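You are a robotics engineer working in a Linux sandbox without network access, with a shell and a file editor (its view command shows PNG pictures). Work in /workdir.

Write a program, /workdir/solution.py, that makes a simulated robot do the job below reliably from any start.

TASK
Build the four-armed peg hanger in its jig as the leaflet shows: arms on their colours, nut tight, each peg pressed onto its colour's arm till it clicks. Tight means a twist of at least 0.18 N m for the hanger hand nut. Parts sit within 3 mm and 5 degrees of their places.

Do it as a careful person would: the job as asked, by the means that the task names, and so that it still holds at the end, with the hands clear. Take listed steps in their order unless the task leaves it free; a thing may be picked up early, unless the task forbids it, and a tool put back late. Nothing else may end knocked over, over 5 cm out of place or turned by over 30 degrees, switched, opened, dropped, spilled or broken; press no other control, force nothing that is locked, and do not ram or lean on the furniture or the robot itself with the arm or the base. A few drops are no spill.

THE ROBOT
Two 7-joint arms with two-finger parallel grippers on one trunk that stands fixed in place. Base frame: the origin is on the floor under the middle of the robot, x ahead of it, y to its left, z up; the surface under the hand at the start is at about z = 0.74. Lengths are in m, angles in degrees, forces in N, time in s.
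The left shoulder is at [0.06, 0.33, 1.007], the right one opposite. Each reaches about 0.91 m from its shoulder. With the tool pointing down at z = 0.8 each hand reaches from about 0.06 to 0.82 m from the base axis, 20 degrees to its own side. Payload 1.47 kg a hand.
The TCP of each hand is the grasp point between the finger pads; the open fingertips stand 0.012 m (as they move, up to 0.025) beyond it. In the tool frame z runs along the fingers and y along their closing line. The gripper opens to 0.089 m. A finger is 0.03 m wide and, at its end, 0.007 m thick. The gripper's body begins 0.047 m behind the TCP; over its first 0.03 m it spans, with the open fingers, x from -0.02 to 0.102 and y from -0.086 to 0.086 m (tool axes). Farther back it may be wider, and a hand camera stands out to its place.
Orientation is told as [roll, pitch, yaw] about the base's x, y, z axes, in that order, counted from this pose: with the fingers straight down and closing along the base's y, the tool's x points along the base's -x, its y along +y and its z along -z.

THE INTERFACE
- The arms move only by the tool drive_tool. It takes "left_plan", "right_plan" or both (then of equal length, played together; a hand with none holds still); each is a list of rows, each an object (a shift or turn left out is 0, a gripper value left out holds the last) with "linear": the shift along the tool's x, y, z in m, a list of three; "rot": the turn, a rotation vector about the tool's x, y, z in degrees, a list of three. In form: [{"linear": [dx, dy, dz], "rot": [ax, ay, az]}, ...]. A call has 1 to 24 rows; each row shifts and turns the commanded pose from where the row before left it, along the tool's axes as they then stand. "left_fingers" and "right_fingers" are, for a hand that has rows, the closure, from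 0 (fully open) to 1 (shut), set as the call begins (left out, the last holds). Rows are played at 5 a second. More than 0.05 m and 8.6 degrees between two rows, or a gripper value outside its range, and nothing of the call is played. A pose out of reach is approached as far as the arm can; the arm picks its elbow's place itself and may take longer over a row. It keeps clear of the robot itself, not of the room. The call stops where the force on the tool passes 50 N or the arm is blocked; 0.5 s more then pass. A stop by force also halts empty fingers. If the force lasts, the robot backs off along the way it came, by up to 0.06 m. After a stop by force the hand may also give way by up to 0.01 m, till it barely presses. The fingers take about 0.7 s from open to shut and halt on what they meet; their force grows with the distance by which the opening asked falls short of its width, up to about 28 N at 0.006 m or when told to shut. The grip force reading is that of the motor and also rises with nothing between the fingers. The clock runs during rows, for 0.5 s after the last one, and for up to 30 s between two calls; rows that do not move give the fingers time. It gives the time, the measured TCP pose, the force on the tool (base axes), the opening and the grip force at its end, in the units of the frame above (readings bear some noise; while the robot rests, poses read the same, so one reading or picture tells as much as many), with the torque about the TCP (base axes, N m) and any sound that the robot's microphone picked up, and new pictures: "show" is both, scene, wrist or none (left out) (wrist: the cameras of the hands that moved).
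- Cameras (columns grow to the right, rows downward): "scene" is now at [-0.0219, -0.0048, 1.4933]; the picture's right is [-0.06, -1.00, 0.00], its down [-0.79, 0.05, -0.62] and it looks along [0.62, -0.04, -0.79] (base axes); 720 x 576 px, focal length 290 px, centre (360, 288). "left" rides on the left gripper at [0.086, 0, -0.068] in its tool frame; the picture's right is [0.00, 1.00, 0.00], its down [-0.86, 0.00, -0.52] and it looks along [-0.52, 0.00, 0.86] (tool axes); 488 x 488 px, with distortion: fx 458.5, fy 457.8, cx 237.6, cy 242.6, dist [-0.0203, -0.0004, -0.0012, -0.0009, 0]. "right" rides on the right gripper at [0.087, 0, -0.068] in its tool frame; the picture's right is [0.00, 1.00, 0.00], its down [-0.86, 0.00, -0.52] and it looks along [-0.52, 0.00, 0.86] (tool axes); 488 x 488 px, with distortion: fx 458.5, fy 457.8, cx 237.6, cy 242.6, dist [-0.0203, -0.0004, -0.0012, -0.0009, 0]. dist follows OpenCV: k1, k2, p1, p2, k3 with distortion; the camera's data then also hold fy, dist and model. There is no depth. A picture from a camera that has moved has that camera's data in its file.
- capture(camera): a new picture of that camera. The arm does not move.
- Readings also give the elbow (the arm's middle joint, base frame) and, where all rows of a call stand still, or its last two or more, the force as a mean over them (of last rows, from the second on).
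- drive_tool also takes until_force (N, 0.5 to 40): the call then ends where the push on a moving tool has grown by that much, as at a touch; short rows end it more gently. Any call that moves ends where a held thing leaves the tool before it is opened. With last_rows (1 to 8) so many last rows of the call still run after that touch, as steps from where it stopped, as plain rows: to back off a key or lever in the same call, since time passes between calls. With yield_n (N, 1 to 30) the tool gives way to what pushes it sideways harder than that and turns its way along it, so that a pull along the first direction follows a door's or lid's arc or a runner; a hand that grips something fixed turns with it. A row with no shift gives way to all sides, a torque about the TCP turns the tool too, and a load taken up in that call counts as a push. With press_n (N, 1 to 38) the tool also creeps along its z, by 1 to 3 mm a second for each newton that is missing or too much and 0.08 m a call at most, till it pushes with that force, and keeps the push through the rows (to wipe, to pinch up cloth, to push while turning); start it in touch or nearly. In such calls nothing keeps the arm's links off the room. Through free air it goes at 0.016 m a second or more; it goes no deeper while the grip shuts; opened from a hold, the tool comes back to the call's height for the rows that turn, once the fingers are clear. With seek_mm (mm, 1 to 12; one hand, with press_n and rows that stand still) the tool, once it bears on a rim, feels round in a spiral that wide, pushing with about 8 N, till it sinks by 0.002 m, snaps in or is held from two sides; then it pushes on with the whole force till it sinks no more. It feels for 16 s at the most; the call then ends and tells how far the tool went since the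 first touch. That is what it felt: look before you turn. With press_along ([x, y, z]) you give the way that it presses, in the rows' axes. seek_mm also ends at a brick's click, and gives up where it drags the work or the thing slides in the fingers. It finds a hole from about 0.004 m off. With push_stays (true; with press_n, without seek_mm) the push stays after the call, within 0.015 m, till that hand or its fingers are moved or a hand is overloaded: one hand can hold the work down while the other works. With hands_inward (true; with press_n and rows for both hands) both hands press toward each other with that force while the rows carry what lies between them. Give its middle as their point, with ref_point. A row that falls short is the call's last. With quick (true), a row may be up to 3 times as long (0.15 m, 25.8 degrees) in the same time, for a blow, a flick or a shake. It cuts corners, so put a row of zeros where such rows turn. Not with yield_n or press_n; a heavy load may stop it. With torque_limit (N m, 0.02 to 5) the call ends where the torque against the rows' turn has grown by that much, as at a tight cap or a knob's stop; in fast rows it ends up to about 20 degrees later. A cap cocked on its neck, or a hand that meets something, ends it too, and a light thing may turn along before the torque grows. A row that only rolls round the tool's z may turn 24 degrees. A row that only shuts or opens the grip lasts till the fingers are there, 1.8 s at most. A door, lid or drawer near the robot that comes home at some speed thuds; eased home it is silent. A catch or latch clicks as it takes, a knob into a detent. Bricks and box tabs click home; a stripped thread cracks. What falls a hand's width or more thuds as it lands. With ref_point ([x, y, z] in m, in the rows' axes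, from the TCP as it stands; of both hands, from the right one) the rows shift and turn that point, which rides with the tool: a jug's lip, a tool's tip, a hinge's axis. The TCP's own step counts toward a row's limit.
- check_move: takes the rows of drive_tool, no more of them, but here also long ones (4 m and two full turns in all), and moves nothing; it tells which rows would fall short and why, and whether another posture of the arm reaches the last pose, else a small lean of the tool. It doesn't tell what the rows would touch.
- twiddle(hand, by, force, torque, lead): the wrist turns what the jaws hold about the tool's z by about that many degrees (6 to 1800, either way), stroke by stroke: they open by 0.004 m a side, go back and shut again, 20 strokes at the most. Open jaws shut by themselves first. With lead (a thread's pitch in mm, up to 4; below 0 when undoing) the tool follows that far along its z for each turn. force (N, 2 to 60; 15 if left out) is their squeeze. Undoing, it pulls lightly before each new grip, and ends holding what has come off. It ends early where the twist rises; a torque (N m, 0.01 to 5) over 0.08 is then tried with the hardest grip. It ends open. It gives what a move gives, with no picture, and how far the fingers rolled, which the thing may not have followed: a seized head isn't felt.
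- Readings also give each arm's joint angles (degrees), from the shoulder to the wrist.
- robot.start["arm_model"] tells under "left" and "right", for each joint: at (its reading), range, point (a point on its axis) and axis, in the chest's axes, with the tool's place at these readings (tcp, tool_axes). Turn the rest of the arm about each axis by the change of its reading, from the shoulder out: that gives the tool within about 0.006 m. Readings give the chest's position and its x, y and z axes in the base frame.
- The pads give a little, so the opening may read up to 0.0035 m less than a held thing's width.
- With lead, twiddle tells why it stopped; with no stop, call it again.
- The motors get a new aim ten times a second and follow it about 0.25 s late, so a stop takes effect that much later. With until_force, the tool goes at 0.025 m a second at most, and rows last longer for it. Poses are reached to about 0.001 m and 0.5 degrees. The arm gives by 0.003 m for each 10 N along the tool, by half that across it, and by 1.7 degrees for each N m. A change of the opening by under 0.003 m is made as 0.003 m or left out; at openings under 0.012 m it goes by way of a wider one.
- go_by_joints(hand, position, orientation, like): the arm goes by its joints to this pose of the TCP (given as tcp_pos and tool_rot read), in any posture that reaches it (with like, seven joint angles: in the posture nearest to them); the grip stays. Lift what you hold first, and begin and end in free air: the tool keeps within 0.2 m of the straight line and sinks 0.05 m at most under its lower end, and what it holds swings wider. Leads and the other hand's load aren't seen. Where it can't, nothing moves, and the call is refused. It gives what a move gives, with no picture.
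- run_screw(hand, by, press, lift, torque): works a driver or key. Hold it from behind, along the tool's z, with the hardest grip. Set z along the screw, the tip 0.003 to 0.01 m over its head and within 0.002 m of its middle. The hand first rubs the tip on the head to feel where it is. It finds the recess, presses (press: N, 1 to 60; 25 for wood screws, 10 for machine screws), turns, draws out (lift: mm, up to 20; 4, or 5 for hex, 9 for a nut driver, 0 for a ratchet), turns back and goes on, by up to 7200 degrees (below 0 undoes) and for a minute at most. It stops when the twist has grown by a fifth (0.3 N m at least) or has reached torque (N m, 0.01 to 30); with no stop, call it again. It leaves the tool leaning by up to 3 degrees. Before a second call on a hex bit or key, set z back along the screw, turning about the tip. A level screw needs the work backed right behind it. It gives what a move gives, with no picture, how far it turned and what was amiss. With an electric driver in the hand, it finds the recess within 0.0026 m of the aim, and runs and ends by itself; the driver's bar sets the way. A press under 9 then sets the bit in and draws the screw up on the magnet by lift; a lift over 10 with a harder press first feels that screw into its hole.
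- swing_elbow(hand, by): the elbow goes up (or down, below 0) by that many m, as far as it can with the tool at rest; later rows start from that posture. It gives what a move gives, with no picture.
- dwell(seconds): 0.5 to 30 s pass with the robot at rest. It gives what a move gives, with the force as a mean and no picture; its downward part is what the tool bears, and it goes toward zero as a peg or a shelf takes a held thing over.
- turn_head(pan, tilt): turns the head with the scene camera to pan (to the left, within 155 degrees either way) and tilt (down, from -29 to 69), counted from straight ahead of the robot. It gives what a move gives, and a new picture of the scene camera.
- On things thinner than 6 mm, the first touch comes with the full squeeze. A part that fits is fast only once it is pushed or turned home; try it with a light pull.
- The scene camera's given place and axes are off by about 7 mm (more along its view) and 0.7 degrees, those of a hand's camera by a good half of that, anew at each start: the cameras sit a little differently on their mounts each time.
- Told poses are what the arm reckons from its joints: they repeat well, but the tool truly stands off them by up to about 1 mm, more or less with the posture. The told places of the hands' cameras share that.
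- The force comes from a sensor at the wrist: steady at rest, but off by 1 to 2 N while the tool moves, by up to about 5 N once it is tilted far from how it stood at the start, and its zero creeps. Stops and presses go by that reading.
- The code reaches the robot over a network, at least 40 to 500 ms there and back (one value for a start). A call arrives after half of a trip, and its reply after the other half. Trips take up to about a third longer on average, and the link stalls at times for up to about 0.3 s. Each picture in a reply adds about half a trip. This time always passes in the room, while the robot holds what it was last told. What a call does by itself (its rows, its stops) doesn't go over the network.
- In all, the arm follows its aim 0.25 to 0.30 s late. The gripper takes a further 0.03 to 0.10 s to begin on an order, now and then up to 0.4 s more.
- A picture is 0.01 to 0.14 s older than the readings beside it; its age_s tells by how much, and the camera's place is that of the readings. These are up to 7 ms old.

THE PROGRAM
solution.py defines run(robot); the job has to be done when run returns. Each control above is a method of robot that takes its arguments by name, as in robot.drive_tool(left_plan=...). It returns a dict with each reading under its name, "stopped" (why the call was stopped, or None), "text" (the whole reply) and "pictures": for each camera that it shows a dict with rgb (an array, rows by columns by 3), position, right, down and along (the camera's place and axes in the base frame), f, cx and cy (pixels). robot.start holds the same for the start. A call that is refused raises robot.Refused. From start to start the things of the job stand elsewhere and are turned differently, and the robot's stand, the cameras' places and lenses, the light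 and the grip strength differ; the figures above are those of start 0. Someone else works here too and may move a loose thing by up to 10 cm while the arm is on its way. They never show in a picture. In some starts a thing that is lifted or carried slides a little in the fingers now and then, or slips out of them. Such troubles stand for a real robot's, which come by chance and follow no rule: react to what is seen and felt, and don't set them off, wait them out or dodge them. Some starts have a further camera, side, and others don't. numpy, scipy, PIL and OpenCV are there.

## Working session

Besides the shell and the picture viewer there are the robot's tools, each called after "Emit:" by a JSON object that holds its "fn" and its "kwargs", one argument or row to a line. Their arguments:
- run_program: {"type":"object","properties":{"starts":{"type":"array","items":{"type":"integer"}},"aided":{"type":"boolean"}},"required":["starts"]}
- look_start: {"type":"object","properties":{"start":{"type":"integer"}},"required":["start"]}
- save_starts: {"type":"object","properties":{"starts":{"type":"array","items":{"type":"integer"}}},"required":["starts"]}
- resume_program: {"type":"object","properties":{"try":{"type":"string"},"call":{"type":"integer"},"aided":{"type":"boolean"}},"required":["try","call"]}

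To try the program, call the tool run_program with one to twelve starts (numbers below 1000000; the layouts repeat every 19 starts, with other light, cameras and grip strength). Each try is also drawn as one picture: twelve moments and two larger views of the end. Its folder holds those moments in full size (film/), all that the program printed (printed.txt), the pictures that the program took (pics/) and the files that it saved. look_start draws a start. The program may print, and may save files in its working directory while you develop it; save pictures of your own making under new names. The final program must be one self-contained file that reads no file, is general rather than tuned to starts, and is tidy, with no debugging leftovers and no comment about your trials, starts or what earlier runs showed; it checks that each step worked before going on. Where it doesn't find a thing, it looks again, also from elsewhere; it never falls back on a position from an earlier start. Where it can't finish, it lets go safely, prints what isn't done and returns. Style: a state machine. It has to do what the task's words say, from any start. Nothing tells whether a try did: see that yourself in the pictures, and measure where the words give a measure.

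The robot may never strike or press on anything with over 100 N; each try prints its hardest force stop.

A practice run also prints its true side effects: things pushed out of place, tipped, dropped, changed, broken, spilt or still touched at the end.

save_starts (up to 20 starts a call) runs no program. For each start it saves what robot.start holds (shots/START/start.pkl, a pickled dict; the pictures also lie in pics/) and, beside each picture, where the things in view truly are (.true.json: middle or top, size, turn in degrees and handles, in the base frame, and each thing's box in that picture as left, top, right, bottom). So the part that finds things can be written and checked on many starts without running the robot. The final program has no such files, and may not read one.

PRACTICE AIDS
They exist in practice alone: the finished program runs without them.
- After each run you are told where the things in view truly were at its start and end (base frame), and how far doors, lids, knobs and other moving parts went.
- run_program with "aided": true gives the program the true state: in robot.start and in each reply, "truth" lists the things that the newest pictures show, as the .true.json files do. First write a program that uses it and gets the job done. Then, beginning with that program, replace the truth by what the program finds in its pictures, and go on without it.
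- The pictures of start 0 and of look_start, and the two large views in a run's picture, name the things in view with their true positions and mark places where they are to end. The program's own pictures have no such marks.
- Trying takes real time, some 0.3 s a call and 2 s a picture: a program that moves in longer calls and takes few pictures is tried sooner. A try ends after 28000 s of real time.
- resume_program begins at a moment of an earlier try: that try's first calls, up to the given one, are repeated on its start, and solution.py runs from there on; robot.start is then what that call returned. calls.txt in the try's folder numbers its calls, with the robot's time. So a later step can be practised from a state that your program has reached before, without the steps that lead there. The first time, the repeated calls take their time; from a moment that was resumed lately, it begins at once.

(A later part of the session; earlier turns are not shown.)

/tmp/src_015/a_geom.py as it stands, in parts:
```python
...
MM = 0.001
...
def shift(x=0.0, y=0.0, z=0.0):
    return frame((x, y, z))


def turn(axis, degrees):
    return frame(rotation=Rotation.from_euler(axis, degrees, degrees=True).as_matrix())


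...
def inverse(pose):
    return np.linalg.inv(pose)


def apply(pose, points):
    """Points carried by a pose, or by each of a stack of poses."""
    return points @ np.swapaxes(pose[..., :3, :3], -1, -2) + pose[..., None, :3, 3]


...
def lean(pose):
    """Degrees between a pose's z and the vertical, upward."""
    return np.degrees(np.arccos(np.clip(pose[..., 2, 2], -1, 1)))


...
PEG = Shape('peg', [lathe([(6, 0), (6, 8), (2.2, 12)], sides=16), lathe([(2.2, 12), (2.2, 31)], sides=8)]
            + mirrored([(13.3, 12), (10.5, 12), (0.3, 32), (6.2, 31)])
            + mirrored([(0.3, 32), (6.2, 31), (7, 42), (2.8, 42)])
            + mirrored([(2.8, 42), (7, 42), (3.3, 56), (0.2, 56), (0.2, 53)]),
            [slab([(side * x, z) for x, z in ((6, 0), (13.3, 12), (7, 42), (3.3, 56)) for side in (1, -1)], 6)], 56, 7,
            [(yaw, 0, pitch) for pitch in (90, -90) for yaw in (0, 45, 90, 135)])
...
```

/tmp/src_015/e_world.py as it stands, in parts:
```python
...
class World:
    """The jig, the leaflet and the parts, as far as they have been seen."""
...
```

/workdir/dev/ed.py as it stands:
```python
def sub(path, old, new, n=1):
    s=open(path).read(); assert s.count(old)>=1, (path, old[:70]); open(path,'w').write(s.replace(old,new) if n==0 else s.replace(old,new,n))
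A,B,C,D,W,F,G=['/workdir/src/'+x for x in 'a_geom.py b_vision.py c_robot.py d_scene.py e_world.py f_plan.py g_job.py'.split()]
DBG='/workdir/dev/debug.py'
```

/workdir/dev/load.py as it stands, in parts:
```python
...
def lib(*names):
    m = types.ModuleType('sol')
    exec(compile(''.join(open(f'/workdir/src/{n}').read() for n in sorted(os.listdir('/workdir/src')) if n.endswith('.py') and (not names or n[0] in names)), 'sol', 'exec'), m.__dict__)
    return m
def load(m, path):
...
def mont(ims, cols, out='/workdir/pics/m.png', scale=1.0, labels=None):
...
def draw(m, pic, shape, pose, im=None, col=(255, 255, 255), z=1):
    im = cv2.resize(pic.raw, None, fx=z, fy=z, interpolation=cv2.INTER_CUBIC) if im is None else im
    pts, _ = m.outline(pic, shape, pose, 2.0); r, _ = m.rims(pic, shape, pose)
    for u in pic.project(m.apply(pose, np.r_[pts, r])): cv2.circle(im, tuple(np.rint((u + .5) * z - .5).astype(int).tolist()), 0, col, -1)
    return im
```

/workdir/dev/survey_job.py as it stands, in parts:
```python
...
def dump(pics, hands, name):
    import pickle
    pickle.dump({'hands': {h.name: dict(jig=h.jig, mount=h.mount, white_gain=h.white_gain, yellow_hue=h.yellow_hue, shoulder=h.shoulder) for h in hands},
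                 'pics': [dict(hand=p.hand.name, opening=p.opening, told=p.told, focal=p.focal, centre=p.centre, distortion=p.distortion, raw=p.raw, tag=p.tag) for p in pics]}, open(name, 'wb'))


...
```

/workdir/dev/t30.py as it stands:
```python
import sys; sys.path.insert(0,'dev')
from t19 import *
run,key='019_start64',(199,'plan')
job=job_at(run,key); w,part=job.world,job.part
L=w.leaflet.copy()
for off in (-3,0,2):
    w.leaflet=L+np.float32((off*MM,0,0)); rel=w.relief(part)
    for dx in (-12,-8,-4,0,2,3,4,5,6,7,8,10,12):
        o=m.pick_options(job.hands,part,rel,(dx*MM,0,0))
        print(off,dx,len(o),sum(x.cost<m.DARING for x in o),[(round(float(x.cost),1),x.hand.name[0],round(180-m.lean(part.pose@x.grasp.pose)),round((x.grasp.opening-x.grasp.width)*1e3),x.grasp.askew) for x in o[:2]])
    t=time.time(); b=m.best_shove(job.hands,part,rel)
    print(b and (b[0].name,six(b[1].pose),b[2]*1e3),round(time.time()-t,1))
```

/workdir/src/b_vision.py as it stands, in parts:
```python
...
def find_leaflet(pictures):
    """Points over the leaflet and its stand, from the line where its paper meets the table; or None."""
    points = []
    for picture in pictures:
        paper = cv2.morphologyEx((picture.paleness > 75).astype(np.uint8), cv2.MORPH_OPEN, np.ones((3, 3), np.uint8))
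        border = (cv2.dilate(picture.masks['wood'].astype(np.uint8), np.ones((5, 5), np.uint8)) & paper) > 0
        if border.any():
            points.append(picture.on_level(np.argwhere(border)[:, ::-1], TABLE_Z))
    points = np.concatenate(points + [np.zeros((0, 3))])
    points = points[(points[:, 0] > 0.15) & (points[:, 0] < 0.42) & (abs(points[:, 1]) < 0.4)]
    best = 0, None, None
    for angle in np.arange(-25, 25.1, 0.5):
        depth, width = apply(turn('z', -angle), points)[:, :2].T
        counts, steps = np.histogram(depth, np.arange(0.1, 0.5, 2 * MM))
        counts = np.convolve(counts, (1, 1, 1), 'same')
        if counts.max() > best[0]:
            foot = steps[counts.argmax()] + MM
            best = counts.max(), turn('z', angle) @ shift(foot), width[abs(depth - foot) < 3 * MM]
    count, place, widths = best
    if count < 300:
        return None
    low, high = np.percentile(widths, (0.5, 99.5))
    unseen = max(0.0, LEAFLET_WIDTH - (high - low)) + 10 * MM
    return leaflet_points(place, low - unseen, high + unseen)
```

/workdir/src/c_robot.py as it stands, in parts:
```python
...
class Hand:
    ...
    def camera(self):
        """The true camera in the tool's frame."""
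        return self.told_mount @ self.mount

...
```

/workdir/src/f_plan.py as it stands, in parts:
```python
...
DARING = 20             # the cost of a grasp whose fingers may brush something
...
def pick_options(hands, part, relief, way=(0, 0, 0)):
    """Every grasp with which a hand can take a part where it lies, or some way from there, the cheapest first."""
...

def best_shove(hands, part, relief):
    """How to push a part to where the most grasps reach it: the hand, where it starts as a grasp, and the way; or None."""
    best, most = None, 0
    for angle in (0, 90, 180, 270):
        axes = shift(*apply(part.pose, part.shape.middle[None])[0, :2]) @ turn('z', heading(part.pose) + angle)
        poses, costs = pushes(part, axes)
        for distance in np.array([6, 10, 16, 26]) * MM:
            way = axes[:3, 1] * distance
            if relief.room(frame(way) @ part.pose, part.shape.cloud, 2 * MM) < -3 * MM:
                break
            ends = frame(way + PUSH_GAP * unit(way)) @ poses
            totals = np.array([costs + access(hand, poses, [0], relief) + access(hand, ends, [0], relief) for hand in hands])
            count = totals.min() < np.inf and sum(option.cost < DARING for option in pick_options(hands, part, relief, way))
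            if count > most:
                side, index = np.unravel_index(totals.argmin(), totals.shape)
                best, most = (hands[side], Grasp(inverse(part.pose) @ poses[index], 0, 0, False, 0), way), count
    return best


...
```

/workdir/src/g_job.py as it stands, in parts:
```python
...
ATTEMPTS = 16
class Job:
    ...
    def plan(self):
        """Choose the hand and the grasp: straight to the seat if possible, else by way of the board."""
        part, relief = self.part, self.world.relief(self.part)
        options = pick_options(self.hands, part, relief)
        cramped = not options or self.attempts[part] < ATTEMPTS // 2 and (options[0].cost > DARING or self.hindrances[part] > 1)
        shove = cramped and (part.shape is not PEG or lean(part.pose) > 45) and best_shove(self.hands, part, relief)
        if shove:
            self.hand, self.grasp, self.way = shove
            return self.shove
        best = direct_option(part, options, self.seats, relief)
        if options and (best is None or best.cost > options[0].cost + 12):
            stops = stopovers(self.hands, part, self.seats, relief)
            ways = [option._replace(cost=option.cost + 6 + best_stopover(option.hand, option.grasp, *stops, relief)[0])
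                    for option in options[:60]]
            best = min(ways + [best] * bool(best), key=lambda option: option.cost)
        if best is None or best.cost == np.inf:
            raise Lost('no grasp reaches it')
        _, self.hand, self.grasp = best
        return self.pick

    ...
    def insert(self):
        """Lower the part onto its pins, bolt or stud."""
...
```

```bash
cd /workdir && f=$(ls shots/7/pics/*scene*.true.json 2>/dev/null | head -1); ls shots/7 shots/7/pics; python3 -c "
import json,sys
d=json.load(open('$f'))
print(type(d), list(d)[:10] if isinstance(d,dict) else '')
for t in (d if isinstance(d,list) else d.get('things',[])): print(t)
" | cut -c1-200 | head -30
cat > dev/t31.py <<'E'
import sys; sys.path.insert(0,'dev')
from load import *
m=lib(); MM=1e-3
for run in sys.argv[1:]:
    hands,pics,d=load(m,f'runs/{run}/dump.pkl')
    far=[p for p in pics if p.tag=='survey' and p.camera[2,3]>0.24]
    for name in ('right','left',None):
        ps=[p for p in far if name in (None,p.hand.name)]
        L=m.find_leaflet(ps)
        print(run,name,len(ps),None if L is None else (L[[0,-1]]*1e3).round(1).tolist(), None if L is None else round(L[abs(L[:,1]+0.05)<0.001,0].min()*1e3,1))
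E
python3 dev/t31.py 019_start64 015_start45 019_start50
```

```text
shots/7:
pics
start.pkl

shots/7/pics:
000_left.json
000_left.png
000_left.true.json
000_right.json
000_right.png
000_right.true.json
000_scene.json
000_scene.png
000_scene.true.json
000_side.json
000_side.png
000_side.true.json
<class 'dict'> ['time_s', 'things']
{'name': 'pink hanger arm', 'centre': [0.485, -0.304, 0.762], 'size': [0.149, 0.018, 0.017], 'yaw': 65.0, 'tilt': 0, 'foot_top_z': [0.754, 0.771], 'box': [410, 240, 461, 258]}
{'name': 'yellow hanger arm', 'centre': [0.471, 0.15, 0.762], 'size': [0.149, 0.018, 0.017], 'yaw': 0.0, 'tilt': 0, 'foot_top_z': [0.754, 0.771], 'box': [280, 248, 287, 293]}
{'name': 'blue hanger arm', 'centre': [0.555, 0.22, 0.762], 'size': [0.149, 0.018, 0.017], 'yaw': -5.0, 'tilt': 0, 'foot_top_z': [0.754, 0.771], 'box': [252, 229, 266, 271]}
{'name': 'green hanger arm', 'centre': [0.591, -0.084, 0.747], 'size': [0.149, 0.018, 0.017], 'yaw': -90.0, 'tilt': 137, 'foot_top_z': [0.735, 0.76], 'box': [334, 227, 375, 237]}
{'name': 'hanger clamp plate', 'centre': [0.446, 0.311, 0.761], 'size': [0.088, 0.088, 0.014], 'yaw': 149.0, 'tilt': 0, 'foot_top_z': [0.754, 0.768], 'box': [209, 270, 242, 298]}
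{'name': 'hanger hand nut', 'centre': [0.382, -0.403, 0.762], 'size': [0.032, 0.032, 0.016], 'yaw': 97.0, 'tilt': 0, 'foot_top_z': [0.754, 0.77], 'box': [472, 267, 486, 280]}
{'name': 'pink hanger peg', 'centre': [0.349, -0.273, 0.782], 'size': [0.027, 0.012, 0.056], 'yaw': 0.0, 'tilt': 0, 'foot_top_z': [0.754, 0.81], 'box': [435, 278, 444, 292]}
{'name': 'pink hanger peg', 'centre': [0.349, 0.155, 0.782], 'size': [0.027, 0.012, 0.056], 'yaw': 0.0, 'tilt': 0, 'foot_top_z': [0.754, 0.81], 'box': [274, 297, 284, 311]}
{'name': 'pink hanger peg', 'centre': [0.291, -0.331, 0.782], 'size': [0.027, 0.012, 0.056], 'yaw': 0.0, 'tilt': 0, 'foot_top_z': [0.754, 0.81], 'box': [461, 295, 473, 309]}
{'name': 'yellow hanger peg', 'centre': [0.291, 0.213, 0.782], 'size': [0.027, 0.012, 0.056], 'yaw': 0.0, 'tilt': 0, 'foot_top_z': [0.754, 0.81], 'box': [250, 321, 262, 335]}
{'name': 'yellow hanger peg', 'centre': [0.291, -0.215, 0.782], 'size': [0.027, 0.012, 0.056], 'yaw': 0.0, 'tilt': 0, 'foot_top_z': [0.754, 0.81], 'box': [419, 300, 428, 314]}
{'name': 'yellow hanger peg', 'centre': [0.349, 0.271, 0.782], 'size': [0.027, 0.012, 0.056], 'yaw': 0.0, 'tilt': 0, 'foot_top_z': [0.754, 0.81], 'box': [228, 303, 240, 317]}
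{'name': 'blue hanger peg', 'centre': [0.349, 0.213, 0.782], 'size': [0.027, 0.012, 0.056], 'yaw': 0.0, 'tilt': 0, 'foot_top_z': [0.754, 0.81], 'box': [251, 300, 262, 314]}
{'name': 'blue hanger peg', 'centre': [0.291, 0.271, 0.782], 'size': [0.027, 0.012, 0.056], 'yaw': 0.0, 'tilt': 0, 'foot_top_z': [0.754, 0.81], 'box': [226, 324, 239, 338]}
{'name': 'blue hanger peg', 'centre': [0.349, -0.215, 0.782], 'size': [0.027, 0.012, 0.056], 'yaw': 0.0, 'tilt': 0, 'foot_top_z': [0.754, 0.81], 'box': [414, 281, 422, 295]}
{'name': 'green hanger peg', 'centre': [0.291, -0.273, 0.782], 'size': [0.027, 0.012, 0.056], 'yaw': 0.0, 'tilt': 0, 'foot_top_z': [0.754, 0.81], 'box': [440, 298, 450, 311]}
019_start64 right 6 [[205.6, -298.8, -96.4], [502.6, 157.4, 175.0]] 203.4
019_start64 left 6 [[205.6, -298.0, -96.4], [502.6, 163.8, 175.0]] 203.4
019_start64 None 12 [[205.6, -298.7, -96.4], [502.6, 160.4, 175.0]] 203.4
015_start45 right 6 [[201.0, -297.3, -96.4], [502.0, 154.9, 175.0]] 201.0
015_start45 left 6 [[205.6, -293.5, -96.4], [502.6, 159.9, 175.0]] 203.4
015_start45 None 12 [[200.5, -291.6, -96.4], [505.4, 155.2, 175.0]] 202.6
019_start50 right 6 [[244.6, -156.7, -96.4], [529.5, 311.3, 175.0]] 240.9
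019_start50 left 6 [[244.7, -159.1, -96.4], [529.1, 321.5, 175.0]] 240.9
019_start50 None 12 [[244.7, -158.3, -96.4], [529.3, 315.3, 175.0]] 240.9
```

```bash
cd /workdir && cat dev/pg.sh; dev/pg.sh 019_start75 | cut -c1-230
```

```text
#!/bin/bash
# one line per peg attempt
python3 - "$@" <<'PY'
import sys,re
for run in sys.argv[1:]:
    L=open(f'/workdir/runs/{run}/log.txt').read().split('\n'); state=''; out=''; print(run)
    def nums(s): return [float(x) for x in re.findall(r'-?\d+\.?\d*',s)]
    for l in L:
        if l.startswith('STATE'):
            state=l.split()[1]; peg=l.endswith('peg')
            if state in('deliver','realign','review','next_step','recover','withdraw') and out: print(out); out=''
            if peg and state in('deliver','realign','review'): out=f'{state[:3]} {l.split()[2]} {l.split()[3][:2]}'; held=0; F=[]
            if peg and state=='straighten': out+=' STRAIGHTEN'
            continue
        if not out: continue
        if 'measure' in l:
            m=re.search(r'measure (.*?) pics .*sup (\S+) n (\d+) pose (\[.*?\]) step (\[.*?\])',l); st=nums(m[5])
            if m[1].endswith('peg'):
                held+=1
                if held%2==0: out+=f' hold {m[2]}/{m[3]} ({st[0]:.1f},{st[1]:.1f},{st[2]:.1f})'
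            else: p=nums(m[4]); out+=f' {m[1][:2]}.{m[1].split()[-1]} {m[2]}/{m[3]} ({st[0]:.1f},{st[1]:.1f},{st[5]:.1f}) h{p[5]:.1f}'
        if l.startswith('  grasp') and state=='deliver': g=nums(l[l.index('['):]); out+=f' {l.split()[1][0]} p{g[4]:.0f}'
        if l.startswith('  short'): s=nums(l); out+=f' | touch ({s[0]:.1f},{s[1]:.1f},{s[2]:.1f})'
        if state in('press_home','straighten') and ' F [' in l:
            f=nums(l[l.index(' F ['):])[:3]; F.append(f)
        if 'let go' in l or 'TROUBLE' in l:
            if F: out+=f' n{len(F)} Fz{max(f[2] for f in F):.0f} side{max((f[0]**2+f[1]**2)**.5 for f in F):.1f}'
            if 'let go' in l: s=nums(l[l.index('['):]); out+=f' end ({s[0]:.1f},{s[1]:.1f},{s[2]:.1f}) {l.split()[-1]}'
            else: out+=' '+l[8:50]
PY
019_start75
del #370 pi hold 0.77/41 (1.1,-0.1,1.9) pi.arm 1.00/82 (0.0,-0.2,0.7) h-44.2 r p12 | touch (0.2,0.5,5.4) n9 Fz26 side2.3 end (-0.3,0.1,-1.4) True
del #400 pi hold 0.90/47 (1.2,-0.1,1.7) pi.arm 1.00/119 (-0.3,-0.1,0.4) h-43.8 r p12 | touch (0.4,0.1,5.0) n10 Fz29 side2.5 end (0.9,0.6,-1.5) True
del #433 pi hold 0.91/50 (1.0,-0.2,1.0) pi.arm 1.00/54 (-0.6,0.3,0.3) h-43.4 r p22 | touch (0.1,-0.2,5.7) n8 Fz18 side2.2 Trouble it does not click
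rea #448 pi wo.posts 0.78/225 (0.4,0.1,-0.0) h-0.0 ye.arm 0.99/177 (-0.7,-0.1,-0.2) h44.4 bl.arm 1.00/171 (-0.6,-0.6,0.6) h135.3 gr.arm 0.99/148 (0.1,0.0,0.1) h-134.6 pi.arm 0.86/108 (0.5,-0.3,0.1) h-43.4
del #454 pi hold 0.84/52 (1.8,-0.1,3.0) hold 0.90/55 (0.7,0.0,-0.5) pi.arm 1.00/55 (-0.6,-0.4,0.0) h-43.3 r p20 | touch (-0.3,0.2,4.9) n8 Fz18 side1.8 Trouble it does not click
del #471 pi hold 0.92/57 (0.6,-0.0,-0.4) pi.arm 1.00/55 (-0.3,0.1,0.1) h-43.3 r p20 | touch (1.1,-0.1,5.2) n9 Fz19 side3.5 Trouble it does not click
del #486 pi hold 0.90/56 (0.7,0.0,-0.7) pi.arm 1.00/55 (0.2,-0.1,0.2) h-43.1 r p20 | touch (-1.5,-0.1,4.2) STRAIGHTEN n9 Fz24 side2.3 end (-1.8,-0.8,-1.7) True+ n15 Fz24 side3.6 end (-1.3,3.8,-1.6) True
del #529 ye hold 0.41/17 (0.5,0.1,0.1) ye.arm 1.00/6 (0.2,-0.0,0.2) h44.6 Trouble its arm is not where it was
rea #532 ye wo.posts 0.86/250 (-0.1,0.3,0.1) h0.1 ye.arm 0.96/141 (0.2,0.9,-0.1) h44.2 bl.arm 0.99/213 (0.7,-0.5,-0.1) h135.2 gr.arm 1.00/146 (-0.4,-1.0,0.1) h-134.5 pi.arm 0.99/67 (-0.3,0.5,-1.9) h-45.0
del #539 ye hold 0.41/17 (0.7,0.4,2.1) ye.arm 1.00/11 (0.1,-0.1,-0.2) h44.1 l p-37 | touch (-0.1,0.3,8.5) n9 Fz18 side3.3 Trouble it does not click
del #556 ye hold 0.39/16 (0.8,0.5,1.8) ye.arm 1.00/19 (0.6,-0.3,-0.8) h43.5 l p-37 | touch (1.3,-0.8,8.7) n8 Fz17 side1.6 Trouble it does not click
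del #572 ye hold 0.39/16 (0.8,0.4,1.8) ye.arm 1.00/24 (0.4,-0.5,-1.6) h42.7 l p-37 | touch (-1.0,-0.6,8.6) n9 Fz18 side2.9 Trouble it does not click
del #615 ye hold 0.60/18 (0.4,-0.0,1.1) ye.arm 1.00/29 (0.6,-0.6,-1.7) h42.6 l p-30 | touch (0.0,-0.4,4.6) STRAIGHTEN n8 Fz19 side2.8 end (-0.5,0.1,-1.1) True+ n18 Fz19 side3.4 end (-0.3,-5.0,-1.1) True
del #651 ye hold 0.74/62 (0.7,0.1,-2.5) ye.arm 0.98/117 (-0.0,0.1,2.1) h44.7 l p30 | touch (-0.1,0.1,4.8) n7 Fz17 side1.0 Trouble it does not click
rea #667 ye wo.posts 0.80/243 (-0.0,-0.1,0.0) h0.0 ye.arm 0.92/120 (0.7,0.3,-0.2) h44.4 bl.arm 0.99/212 (0.1,-0.7,-0.1) h135.1 gr.arm 0.94/137 (-0.9,-0.1,-0.0) h-134.5 pi.arm 0.91/60 (-0.3,0.6,0.1) h-44.9
del #674 ye hold 0.79/66 (0.2,0.1,-1.7) hold 0.80/67 (0.1,0.0,-0.3) ye.arm 0.93/127 (0.3,-0.1,-0.1) h44.4 l p32 | touch (0.0,0.1,6.9) n10 Fz28 side2.4 end (-0.3,0.0,-1.2) True
del #706 ye hold 0.79/45 (1.4,0.0,-0.1) ye.arm 1.00/89 (0.0,-0.4,0.0) h44.4 l p22 | touch (0.0,-0.1,4.9) n9 Fz25 side3.8 end (-0.3,-0.2,-1.7) True
del #739 bl hold 0.79/37 (0.3,-0.2,3.0) bl.arm 1.00/133 (-0.0,1.5,0.2) h135.3 r p-0 | touch (-0.1,-0.0,4.5) n6 Fz16 side1.7 end (-0.1,-0.7,-0.7) True
del #770 bl hold 0.96/43 (-0.3,-0.0,0.2) bl.arm 0.99/104 (0.0,-1.0,-0.5) h134.8 l p1 | touch (-0.1,0.3,4.1) n5 Fz13 side4.0 end (0.1,-0.0,-0.8) True
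del #793 bl hold 1.00/44 (-0.1,0.1,0.0) bl.arm 1.00/83 (-0.7,0.3,-0.1) h134.8 l p0 | touch (0.3,0.2,5.1) STRAIGHTEN n8 Fz29 side4.9 end (0.9,0.9,-1.6) True+ n17 Fz29 side4.9 end (0.8,-1.2,-1.3) True
del #828 gr hold 0.93/41 (-0.1,0.0,0.0) gr.arm 1.00/76 (0.0,2.3,0.0) h-134.5 r p0 | touch (0.4,0.2,6.4) n7 Fz20 side4.0 Trouble it does not click
rea #844 gr wo.posts 0.77/231 (0.3,-0.3,-0.0) h-0.0 ye.arm 0.94/95 (-0.7,-1.2,-0.2) h44.2 bl.arm 0.98/119 (-0.6,1.4,0.1) h134.8 gr.arm 0.99/176 (0.7,-0.2,0.1) h-134.4 pi.arm 0.98/100 (0.7,-1.9,-0.2) h-45.1
del #850 gr hold 0.79/37 (0.3,0.1,1.3) gr.arm 1.00/68 (-0.0,-0.1,-0.1) h-134.5 r p0 | touch (0.4,0.2,5.2) n7 Fz22 side4.4 end (0.6,0.6,-0.8) True
del #877 gr hold 0.95/41 (-0.1,0.1,-0.1) gr.arm 1.00/109 (0.0,-1.1,0.5) h-134.0 r p0 | touch (0.2,-0.1,5.1) n6 Fz18 side3.7 end (0.5,-0.2,-1.2) True
del #904 gr hold 1.00/53 (-0.6,0.0,-0.7) gr.arm 0.94/51 (-0.1,-0.2,-0.0) h-134.0 r p22 | touch (-0.3,-0.5,4.0) STRAIGHTEN n6 Fz22 side3.0 end (-0.8,-0.1,-1.2) True+ n10 Fz22 side3.0 end (-0.8,-1.1,-1.4) True
rea #923 gr wo.posts 0.72/244 (0.1,0.1,-0.0) h-0.0 ye.arm 1.00/122 (0.1,1.2,0.1) h44.3 bl.arm 1.00/136 (0.3,-0.9,-0.3) h134.5 gr.arm 0.99/126 (-0.6,0.1,-0.4) h-134.4 pi.arm 0.99/124 (-0.5,0.8,-0.0) h-45.2
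rev #930 gr
```

```bash
cd /workdir && python3 - <<'E'
import sys; sys.path.insert(0,'dev')
from ed import *
sub(F,'''def best_shove(hands, part, relief):
    """How to push a part to where the most grasps reach it: the hand, where it starts as a grasp, and the way; or None."""
    best, most = None, 0
''','''def choice(options):
    """How wide a choice of grasps there is."""
    return sum(1 if option.cost < DARING else 0.1 for option in options)


def best_shove(hands, part, relief, present):
    """How to push a part to where the choice of grasps is widest: the hand, its start as a grasp, and the way.

    None if no push gives a clearly wider choice than the present one.
    """
    best, most = None, 1.5 * present
''')
sub(F,"np.array([6, 10, 16, 26]) * MM","np.array([3, 4.5, 6, 8, 11, 16, 26]) * MM")
sub(F,"count = totals.min() < np.inf and sum(option.cost < DARING for option in pick_options(hands, part, relief, way))",
      "count = choice(pick_options(hands, part, relief, way)) if totals.min() < np.inf else 0")
sub(G,'''        cramped = not options or self.attempts[part] < ATTEMPTS // 2 and (options[0].cost > DARING or self.hindrances[part] > 1)
        shove = cramped and (part.shape is not PEG or lean(part.pose) > 45) and best_shove(self.hands, part, relief)
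        if shove:
            self.hand, self.grasp, self.way = shove
            return self.shove
''','''        hindered = self.hindrances[part] > 1
        cramped = not options or self.attempts[part] < ATTEMPTS // 2 and (options[0].cost > DARING or hindered)
        if cramped and (part.shape is not PEG or lean(part.pose) > 45):
            shove = best_shove(self.hands, part, relief, 0 if hindered else choice(options))
            if shove:
                self.hand, self.grasp, self.way = shove
                return self.shove
''')
sub(B,'''    best = 0, None, None
    for angle in np.arange(-25, 25.1, 0.5):
        depth, width = apply(turn('z', -angle), points)[:, :2].T
        counts, steps = np.histogram(depth, np.arange(0.1, 0.5, 2 * MM))
        counts = np.convolve(counts, (1, 1, 1), 'same')
        if counts.max() > best[0]:
            foot = steps[counts.argmax()] + MM
            best = counts.max(), turn('z', angle) @ shift(foot), width[abs(depth - foot) < 3 * MM]
    count, place, widths = best
    if count < 300:
        return None
    low, high = np.percentile(widths, (0.5, 99.5))
''','''    line = points[:0]
    for angle in np.arange(-25, 25.1, 0.5):
        depth = apply(turn('z', -angle), points)[:, 0]
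        counts, steps = np.histogram(depth, np.arange(0.1, 0.5, 2 * MM))
        foot = steps[np.convolve(counts, (1, 1, 1), 'same').argmax()] + MM
        line = max(line, points[abs(depth - foot) < 3 * MM], key=len)
    if len(line) < 300:
        return None
    slope, depth = np.polyfit(line[:, 1], line[:, 0], 1)
    place = shift(depth) @ turn('z', -np.degrees(np.arctan(slope)))
    low, high = np.percentile(apply(inverse(place), line)[:, 1], (0.5, 99.5))
''')
E
python3 dev/t31.py 019_start64 015_start45 019_start50 019_start54 019_start53;  sed -i 's/b=m.best_shove(job.hands,part,rel)/b=m.best_shove(job.hands,part,rel,m.choice(m.pick_options(job.hands,part,rel)))/; s/for dx in (-12.*/for dx in ():/; s/for off in (-3,0,2)/for off in (-4,-3,-2,-1,0,1,2,4)/' dev/t30.py; python3 dev/t30.py
```

```text
019_start64 right 6 [[205.1, -298.8, -96.4], [502.2, 157.3, 175.0]] 202.9
019_start64 left 6 [[205.1, -298.0, -96.4], [502.6, 163.4, 175.0]] 203.2
019_start64 None 12 [[205.0, -298.7, -96.4], [502.5, 160.1, 175.0]] 203.1
015_start45 right 6 [[201.5, -297.3, -96.4], [501.7, 155.4, 175.0]] 201.1
015_start45 left 6 [[205.0, -293.5, -96.4], [502.5, 159.6, 175.0]] 203.1
015_start45 None 12 [[200.8, -291.6, -96.4], [504.8, 155.8, 175.0]] 202.4
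019_start50 right 6 [[245.1, -156.7, -96.4], [528.6, 312.1, 175.0]] 241.1
019_start50 left 6 [[244.6, -159.1, -96.4], [529.2, 321.4, 175.0]] 240.9
019_start50 None 12 [[244.8, -158.3, -96.4], [529.1, 315.5, 175.0]] 240.9
019_start54 right 6 [[145.5, -327.7, -96.4], [520.1, 287.0, 175.0]] 177.7
019_start54 left 6 [[167.3, -123.4, -96.4], [521.4, 291.6, 175.0]] 176.3
019_start54 None 12 [[147.8, -288.8, -96.4], [520.7, 286.5, 175.0]] 176.8
019_start53 right 6 [[270.9, -300.1, -96.4], [495.4, 207.4, 175.0]] 231.3
019_start53 left 6 [[266.5, -291.8, -96.4], [488.6, 260.8, 175.0]] 230.4
019_start53 None 12 [[269.6, -291.8, -96.4], [494.8, 210.2, 175.0]] 231.3
('right', array([ -5.89,  -6.88, -27.72,  36.94, -11.31, 171.6 ]), array([ 3.  , -0.01,  0.  ])) 3.9
('right', array([ -5.89,  -6.88, -27.72,  36.94, -11.31, 171.6 ]), array([ 3.  , -0.01,  0.  ])) 3.9
('right', array([ -5.89,  -6.88, -27.72,  36.94, -11.31, 171.6 ]), array([ 3.  , -0.01,  0.  ])) 4.2
('right', array([ -5.9 , -10.41, -26.03,  44.97, -10.04, 170.12]), array([ 3.  , -0.01,  0.  ])) 4.5
('right', array([ -5.9 , -10.41, -26.03,  44.97, -10.04, 170.12]), array([ 4.5 , -0.02,  0.  ])) 4.6
('right', array([ -5.9 , -10.41, -26.03,  44.97, -10.04, 170.12]), array([ 4.5 , -0.02,  0.  ])) 4.7
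('right', array([ -5.9 , -10.41, -26.03,  44.97, -10.04, 170.12]), array([ 6.  , -0.03,  0.  ])) 4.6
('right', array([ -5.9 , -10.41, -26.03,  44.97, -10.04, 170.12]), array([ 8.  , -0.03,  0.  ])) 5.1
```

```bash
cd /workdir && sed -n '/STATE next_step #50[0-9]/,/STATE realign #532/p' runs/019_start75/log.txt | cut -c1-200 | head -60; grep -n "pic .* #\(54[0-9]\|62[0-9]\|65[0-9]\) " runs/019_start75/log.txt | cut -c1-100
```

```text
854:   pic 114 #542 off [ 0.42 -0.36 -0.2 ] J [31.4, 48.6, -4.8, 62.2, -36.3, 62.4, 88.2]
1021:   pic 125 #651 off [-0.31 -0.65 -0.03] J [-2.6, 39.4, 17.8, 83.7, -3.2, 87.6, 16.7]
1028:   pic 126 #654 off [ 0.06 -0.41  0.01] J [15.9, 49.2, 26.0, 62.1, -52.3, 71.4, -87.5]
```

```bash
cd /workdir && sed -n 795,875p runs/019_start75/log.txt | cut -c1-190
```

```text
    #505 t910.6 r 4 l_force=5 [0.767, -0.138, 0.9056] [0.4, -19.5, -45.8] F [2.9, 2.1, -0.9] T [-0.05, -0.02, -0.09] w 0.012 27.7 
    #506 t911.7 r 2  [0.7666, -0.1384, 0.9055]  F [2.1, 1.3, -0.4] T [-0.09, 0.01, -0.09] w 0.012 27.9 
    #507 t912.9 r 2  [0.7665, -0.1381, 0.9058]  F [0.6, 1.4, -1.5] T [-0.08, 0.1, -0.05] w 0.012 27.6 
    #508 t914.1 r 2 l_force=5 [0.7681, -0.1374, 0.906]  F [0.5, 0.3, -1.3] T [-0.13, 0.12, -0.02] w 0.012 28.0 
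    #509 t915.2 r 2  [0.7682, -0.1364, 0.9061]  F [0.7, 0.6, -1.3] T [-0.12, 0.09, -0.06] w 0.012 28.4 
  let go pink peg [-1.3   3.77 -1.62 -0.28 -0.06 -1.29] True
    #510 t916.6 r 2 fingers=0.71 [0.7683, -0.1365, 0.9065]  F [0.5, 0.6, -0.3] T [-0.1, 0.07, -0.05] w 0.0261 0.0 
    #511 t917.7 r 2  [0.765, -0.1329, 0.9201]  F [0.6, 0.7, -0.4] T [-0.11, 0.08, -0.06] w 0.0261 0.0 
    #512 t919.0 r 2  [0.7574, -0.1256, 0.9493]  F [0.4, 0.8, -0.4] T [-0.12, 0.06, -0.06] w 0.0261 0.0 
STATE next_step #512 pink peg
STATE plan #512 yellow peg
  grasp left [ -8.38  -0.    53.12 180.   -37.    -0.  ] askew False w 0.012 0.026 cpu 0.0
STATE pick #512 yellow peg
    #513 t922.0 r 10  [0.552, -0.2972, 1.0177]  F [0.6, 0.6, -0.4] T [-0.1, 0.09, -0.03] w 0.0261 0.0 
    #514 t924.5 r 9  [0.369, -0.4491, 1.08]  F [0.8, 0.8, 0.0] T [-0.09, 0.12, -0.01] w 0.0261 0.1 
    #515 t927.1 l 9 fingers=0.71 [0.4428, 0.0679, 0.9661]  F [0.4, -0.3, -0.8] T [0.09, 0.01, -0.01] w 0.0261 0.0 
    #516 t929.7 l 9 fingers=0.71 [0.5067, -0.2142, 0.8408]  F [0.4, -0.8, -1.3] T [0.18, -0.07, 0.04] w 0.0261 0.0 
   pic 108 #517 off [ 0.39 -0.41  0.3 ] J [44.7, 44.4, 17.9, 83.4, -62.3, 49.0, 96.8]
   measure yellow peg pics [108] sup 0.74 n 48 pose [-120.12 -184.96  -85.99   -0.     -0.01    0.11] step [-0.12  0.04  0.01 -0.   -0.01  0.11]
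    #518 t931.3 l 2  [0.5203, -0.2139, 0.8233]  F [0.6, -0.4, -1.1] T [0.13, -0.06, 0.01] w 0.0261 0.1 
    #519 t932.5 l 2  [0.52, -0.214, 0.8227]  F [0.4, -0.5, -1.1] T [0.15, -0.08, 0.01] w 0.0261 0.0 
    #520 t933.6 l 2  [0.5189, -0.2149, 0.8228]  F [0.5, -0.5, -1.2] T [0.15, -0.06, 0.02] w 0.0261 0.0 
    #521 t935.6 l 6 l_force=5 [0.5324, -0.2155, 0.8052]  F [0.4, -0.9, -0.7] T [0.19, -0.03, 0.06] w 0.0261 0.0 
    #522 t936.8 l 2  [0.5322, -0.2156, 0.8055]  F [0.2, -0.6, -1.0] T [0.15, -0.07, 0.01] w 0.0261 0.0 
    #523 t937.9 l 2  [0.5329, -0.2144, 0.8052]  F [0.3, -0.6, -0.8] T [0.15, -0.06, 0.02] w 0.0261 0.0 
    #524 t939.0 l 2  [0.532, -0.2144, 0.8063]  F [0.2, -0.8, -1.2] T [0.17, -0.1, 0.02] w 0.0261 0.1 
    #525 t940.2 l 2  [0.5323, -0.2153, 0.8053]  F [0.3, -0.4, -1.1] T [0.14, -0.08, 0.0] w 0.0261 0.1 
    #526 t941.5 l 2 fingers=1.0 [0.5324, -0.2153, 0.8054]  F [0.4, -0.5, -0.9] T [0.14, -0.06, 0.0] w 0.012 28.1 
    #527 t942.8 l 3 l_force=12 [0.5322, -0.2148, 0.8191]  F [0.5, -0.3, -1.1] T [0.13, -0.06, -0.01] w 0.012 27.8 
    #528 t944.0 l 2  [0.5326, -0.2157, 0.8402]  F [0.4, -0.5, -1.2] T [0.14, -0.06, 0.0] w 0.012 28.0 
   pic 109 #529 off [ 0.19 -0.79 -0.03] J [44.3, 47.4, 16.9, 78.7, -61.4, 48.7, 93.9]
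   measure yellow peg pics [109] sup 0.76 n 31 pose [-120.42 -185.71  -51.4     0.02   -0.12    0.16] step [-0.26 -0.3  -0.33  0.03  0.03  0.01]
   measure yellow peg pics [109] sup 1.00 n 44 pose [-119.44 -185.69  -50.7     0.02   -1.39    0.2 ] step [ 0.27 -0.32 -0.84  0.06  1.3  -0.02]
  grasp left [ -8.12  -0.3   52.72 179.97 -37.05   0.01] askew False w 0.012 0.026 cpu 0.2
STATE deliver #529 yellow peg
    #530 t947.9 l 14  [0.7504, 0.0886, 0.917]  F [0.3, -0.8, -1.0] T [0.26, -0.05, 0.08] w 0.012 27.8 
   pic 110 #531 off [-0.02 -0.28  0.32] J [26.1, 49.6, 5.1, 60.2, -44.1, 65.6, 90.4]
   measure yellow peg pics [110] sup 0.17 n 7 pose [ 94.73 124.92  25.76   0.27  -0.27  44.06] step [ 0.05  0.02  0.04 -0.    0.05  0.  ]
   measure yellow peg pics [110] sup 0.41 n 17 pose [ 95.27 125.37  25.94   0.27  -0.76  44.06] step [ 0.46  0.07  0.11 -0.    0.53 -0.01]
   measure yellow arm pics [110] sup 1.00 n 6 pose [62.82 62.28 -0.    0.    0.   44.57] step [ 0.2  -0.02 -0.    0.    0.    0.19]
TROUBLE Trouble its arm is not where it was
STATE recover #531 yellow peg
    #532 t949.6 l 3  [0.75, 0.0879, 0.9406]  F [0.3, -0.6, -1.0] T [0.22, -0.06, 0.07] w 0.012 27.6 
STATE realign #532 yellow peg
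    #533 t952.7 l 11  [0.5297, 0.063, 1.1484]  F [0.3, -0.5, -1.0] T [0.11, 0.01, -0.01] w 0.012 27.9 
   pic 111 #534 off [ 0.04 -0.46 -0.33] J [25.9, 10.2, 10.0, 76.6, -12.5, 88.4, 155.4]
    #535 t955.1 l 7  [0.6337, 0.1294, 1.1482]  F [0.5, -0.4, -0.8] T [0.08, 0.04, -0.02] w 0.012 28.3 
   pic 112 #536 off [ 0.   -0.66 -0.06] J [12.7, 20.0, 9.7, 64.9, -4.7, 83.5, 96.5]
    #537 t959.2 l 15  [0.5686, 0.0406, 1.1484]  F [0.7, -0.6, -1.3] T [0.08, 0.07, -0.04] w 0.012 28.0 
    #538 t962.9 l 15  [0.5032, -0.0483, 1.1493]  F [0.3, -0.4, -1.1] T [0.05, 0.03, -0.03] w 0.012 27.9 
   pic 113 #539 off [-0.09 -0.44 -0.37] J [4.9, 18.1, 44.0, 72.4, -9.5, 82.6, -103.5]
   measure wood posts pics [111, 112, 113] sup 0.86 n 250 pose [-0.14  0.3   0.09 -0.   -0.01  0.05] step [-0.14  0.3   0.09 -0.   -0.01  0.05]
   measure yellow arm pics [111, 112, 113] sup 0.96 n 141 pose [62.4  62.67 -0.   -0.    0.   44.25] step [ 0.18  0.89 -0.   -0.    0.   -0.14]
   measure blue arm pics [111, 112, 113] sup 0.99 n 213 pose [-62.52  63.58  -0.02   0.     0.01 135.21] step [ 0.73 -0.51 -0.01  0.    0.01 -0.08]
   measure green arm pics [111, 112, 113] sup 1.00 n 146 pose [ -62.86  -61.13   -0.     -0.      0.   -134.49] step [-0.39 -1.03 -0.   -0.    0.    0.08]
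   measure pink arm pics [111, 112, 113] sup 0.99 n 67 pose [ 61.9  -61.89  -0.03   0.     0.01 -44.99] step [-0.29  0.51 -0.01  0.    0.01 -1.92]
STATE deliver #539 yellow peg
    #540 t967.1 l 13  [0.6256, 0.0203, 1.0332]  F [0.5, -0.8, -0.8] T [0.18, 0.02, 0.03] w 0.012 27.8 
    #541 t970.4 l 13  [0.748, 0.0902, 0.9173]  F [0.5, -0.9, -0.6] T [0.24, -0.01, 0.1] w 0.012 27.9 
   pic 114 #542 off [ 0.42 -0.36 -0.2 ] J [31.4, 48.6, -4.8, 62.2, -36.3, 62.4, 88.2]
   measure yellow peg pics [114] sup 0.10 n 4 pose [ 92.95 125.75  25.52   0.11  -0.06  44.22] step [ 0.    0.09  0.   -0.01  0.   -0.  ]
   measure yellow peg pics [114] sup 0.41 n 17 pose [ 95.64 127.93  24.23   0.1   -2.5   44.2 ] step [ 0.68  0.39  2.06 -0.03  2.44 -0.  ]
   measure yellow arm pics [114] sup 1.00 n 11 pose [62.7  62.57  0.    0.   -0.   44.06] step [ 0.12 -0.09  0.    0.   -0.   -0.19]
  grasp left [ -8.12  -0.3   52.72 179.97 -37.05   0.01] askew False w 0.012 0.026 cpu 0.2
STATE insert #542 yellow peg
    #543 t971.9 l 2  [0.7643, 0.0725, 0.9109]  F [0.4, -0.8, -1.1] T [0.26, -0.05, 0.08] w 0.012 27.6 
    #544 t973.0 l 2  [0.7641, 0.0727, 0.9106]  F [0.7, -0.7, -0.8] T [0.22, 0.0, 0.08] w 0.012 28.5 
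    #545 t974.2 l 2  [0.7641, 0.0727, 0.9106]  F [0.5, -0.8, -0.9] T [0.25, -0.03, 0.08] w 0.012 28.6 
    #546 t975.8 l 7 l_force=4 [0.7643, 0.073, 0.9103]  F [0.3, -0.6, -0.4] T [0.22, -0.04, 0.06] w 0.012 28.1 stopped in row 4 (left hand): TOUCH
STATE press_home #546 yellow peg
  short [-0.05  0.35  8.5   0.2   0.04  0.04] seat [109.32 108.37  10.     0.     0.    44.25]
    #547 t977.1 l 3  [0.7645, 0.0727, 0.9102] [0.0, 37.2, -135.7] F [-0.9, -0.2, 3.9] T [0.25, -0.01, 0.06] w 0.012 28.1 
    #548 t978.4 l 3  [0.7643, 0.0727, 0.9102] [0.4, 37.3, -135.5] F [-0.5, -0.9, 7.6] T [0.27, -0.07, 0.07] w 0.012 27.5 
    #549 t979.8 l 3  [0.7646, 0.0727, 0.9102] [0.3, 37.1, -135.6] F [-1.2, -0.4, 11.3] T [0.33, -0.03, 0.09] w 0.012 27.4 
    #550 t981.1 l 3  [0.7652, 0.0729, 0.91] [0.3, 36.9, -135.3] F [-1.1, -0.8, 14.8] T [0.28, -0.05, 0.08] w 0.012 27.8 
    #551 t982.5 l 3  [0.7649, 0.0726, 0.9099] [0.3, 37.4, -135.5] F [0.6, -1.1, 16.5] T [0.27, -0.13, 0.09] w 0.012 27.8 
    #552 t983.8 l 3  [0.7649, 0.0728, 0.9099] [0.1, 37.3, -135.8] F [2.6, -2.1, 16.7] T [0.22, -0.26, 0.07] w 0.012 27.4 
    #553 t985.1 l 3  [0.7649, 0.0734, 0.91] [0.3, 36.8, -135.4] F [1.5, -2.2, 17.6] T [0.24, -0.26, 0.05] w 0.012 28.1 
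    #554 t986.9 l 5  [0.7647, 0.0736, 0.9102]  F [0.1, -1.0, -0.5] T [0.25, -0.06, 0.07] w 0.012 27.7 
    #555 t988.2 l 3 l_force=8 [0.7654, 0.0735, 0.9224]  F [0.4, -0.8, -1.1] T [0.25, -0.05, 0.08] w 0.012 28.2 
TROUBLE Trouble it does not click
```

```bash
cd /workdir && cat > dev/t32.py <<'E'
import sys; sys.path.insert(0,'dev')
from load import *
m=lib(); MM=1e-3
hands,pics,d=load(m,'runs/019_start75/dump.pkl')
ms=d['measures']
ims=[];lab=[]
for i in (109,110,114,126):
    p=pics[i]; im=None
    for q in ms:
        if q['pics']==[i]:
            part=m.World().parts[q['part']]; last=q
            if part.shape is m.PEG: pegq=q
    im=draw(m,p,m.PEG,pegq['fit'][0],z=1)
    ims+= [p.raw,im]; lab+=[i,i]
mont(ims,4,labels=lab)
E
python3 dev/t32.py
```

```text
(no output)
```

View /workdir/pics/m.png

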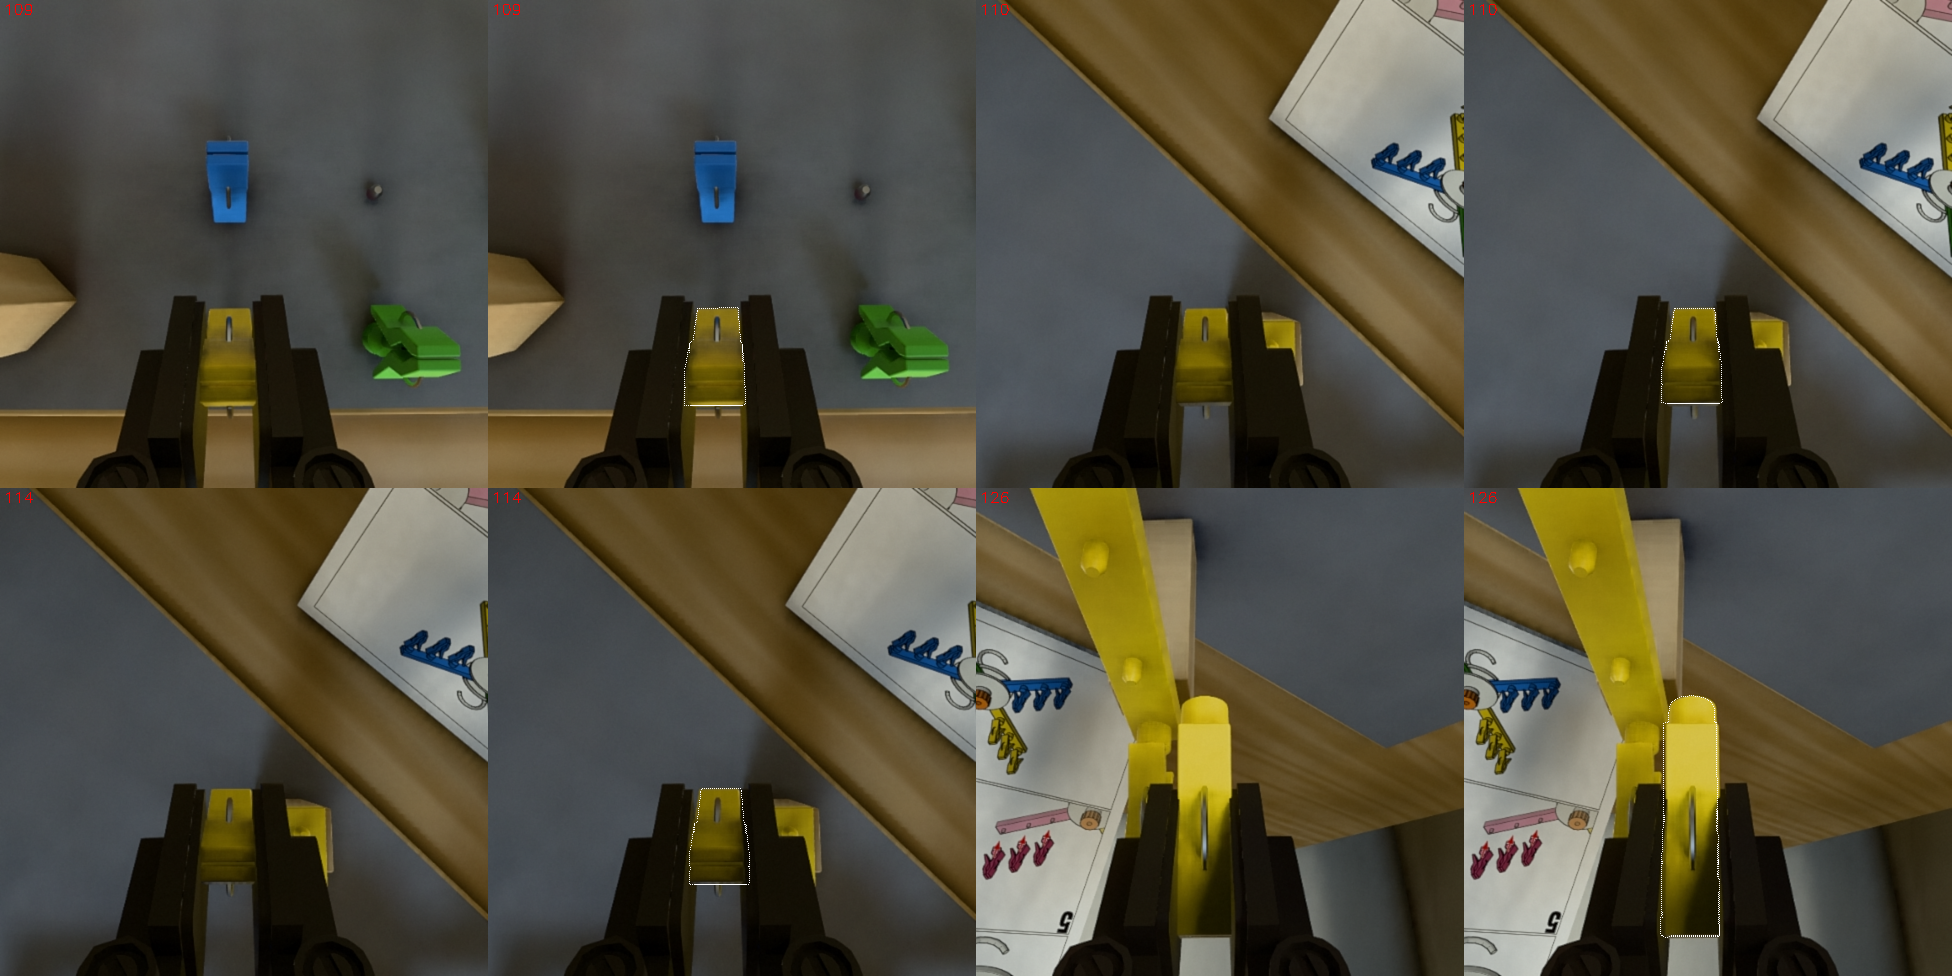

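```bash
cd /workdir && cat dev/t25.py; grep -h "^del" <(dev/pg.sh 019_start75 019_start67 019_start64 019_start50 019_start53 019_start54 015_start39 015_start41 015_start47) | grep -o " [rl] p-\?[0-9]* | touch ([^)]*).*" | awk '{p=$2; ok=($0 ~ /True/)?1:0; sub("p","",p); b=int((p+ (p<0?-4:4))/8); n[b]++; g[b]+=ok} END {for (b in n) print b*8, g[b]"/"n[b]}' | sort -n
```

```text
import sys,glob; sys.path.insert(0,'dev')
from t19 import *
# plan all pegs offline from the state after the nut, for shifted stands
def allpegs(run,dx=0,dy=0):
    d=pickle.load(open(f'runs/{run}/dump.pkl','rb'))
    for k in sorted(d['snaps']):
        if k[1]=='next_step':
            w,s=world_at(m,d,k)
            if w.nut.seat is not None: break
    job=job_at(run,k); w=job.world
    for h in job.hands: h.jig=m.shift(dx-h.jig[0,3],dy-h.jig[1,3])@h.jig
    out=[]
    for i in range(12):
        job.next_step(); part=job.part; p0=part.pose[:2,3]
        try: job.plan()
        except m.Trouble as e: out.append('FAIL'); part.pose=part.seat=job.seats[0]; continue
        part.pose=None; rel=w.relief(); c,seat=m.best_seat(job.hand,part,job.grasp,job.seats,rel); via=''
        if c==np.inf:
            c,pose=m.best_stopover(job.hand,job.grasp,*m.stopovers(job.hands,part,job.seats,rel),rel); via='VIA'
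            if c<np.inf:
                part.pose=pose; job.plan(); part.pose=None; c,seat=m.best_seat(job.hand,part,job.grasp,job.seats,rel)
            if c==np.inf: out.append('STUCK'); part.pose=part.seat=job.seats[0]; continue
        part.pose=part.seat=seat; tool=seat@job.grasp.pose
        out.append(f'{via}{part.colour[0]}{round(np.linalg.norm(seat[:2,3])*1e3)}{job.hand.name[0]}:{round(180-m.lean(tool))}/{round(float(job.hand.posture(tool).spare)*1e3)}')
    print(run[-2:],dx,dy,' '.join(out))
for dx,dy in ((.661,-.03),(.661,-.08),(.661,.02),(.611,-.08),(.611,.02),(.411,-.08),(.711,-.03)): allpegs('015_start56',dx,dy)
-40 0/3
-32 1/1
0 14/15
16 4/4
24 5/8
32 1/2Traceback (most recent call last):
  File "<stdin>", line 14, in <module>
TypeError: 'NoneType' object is not subscriptable
```

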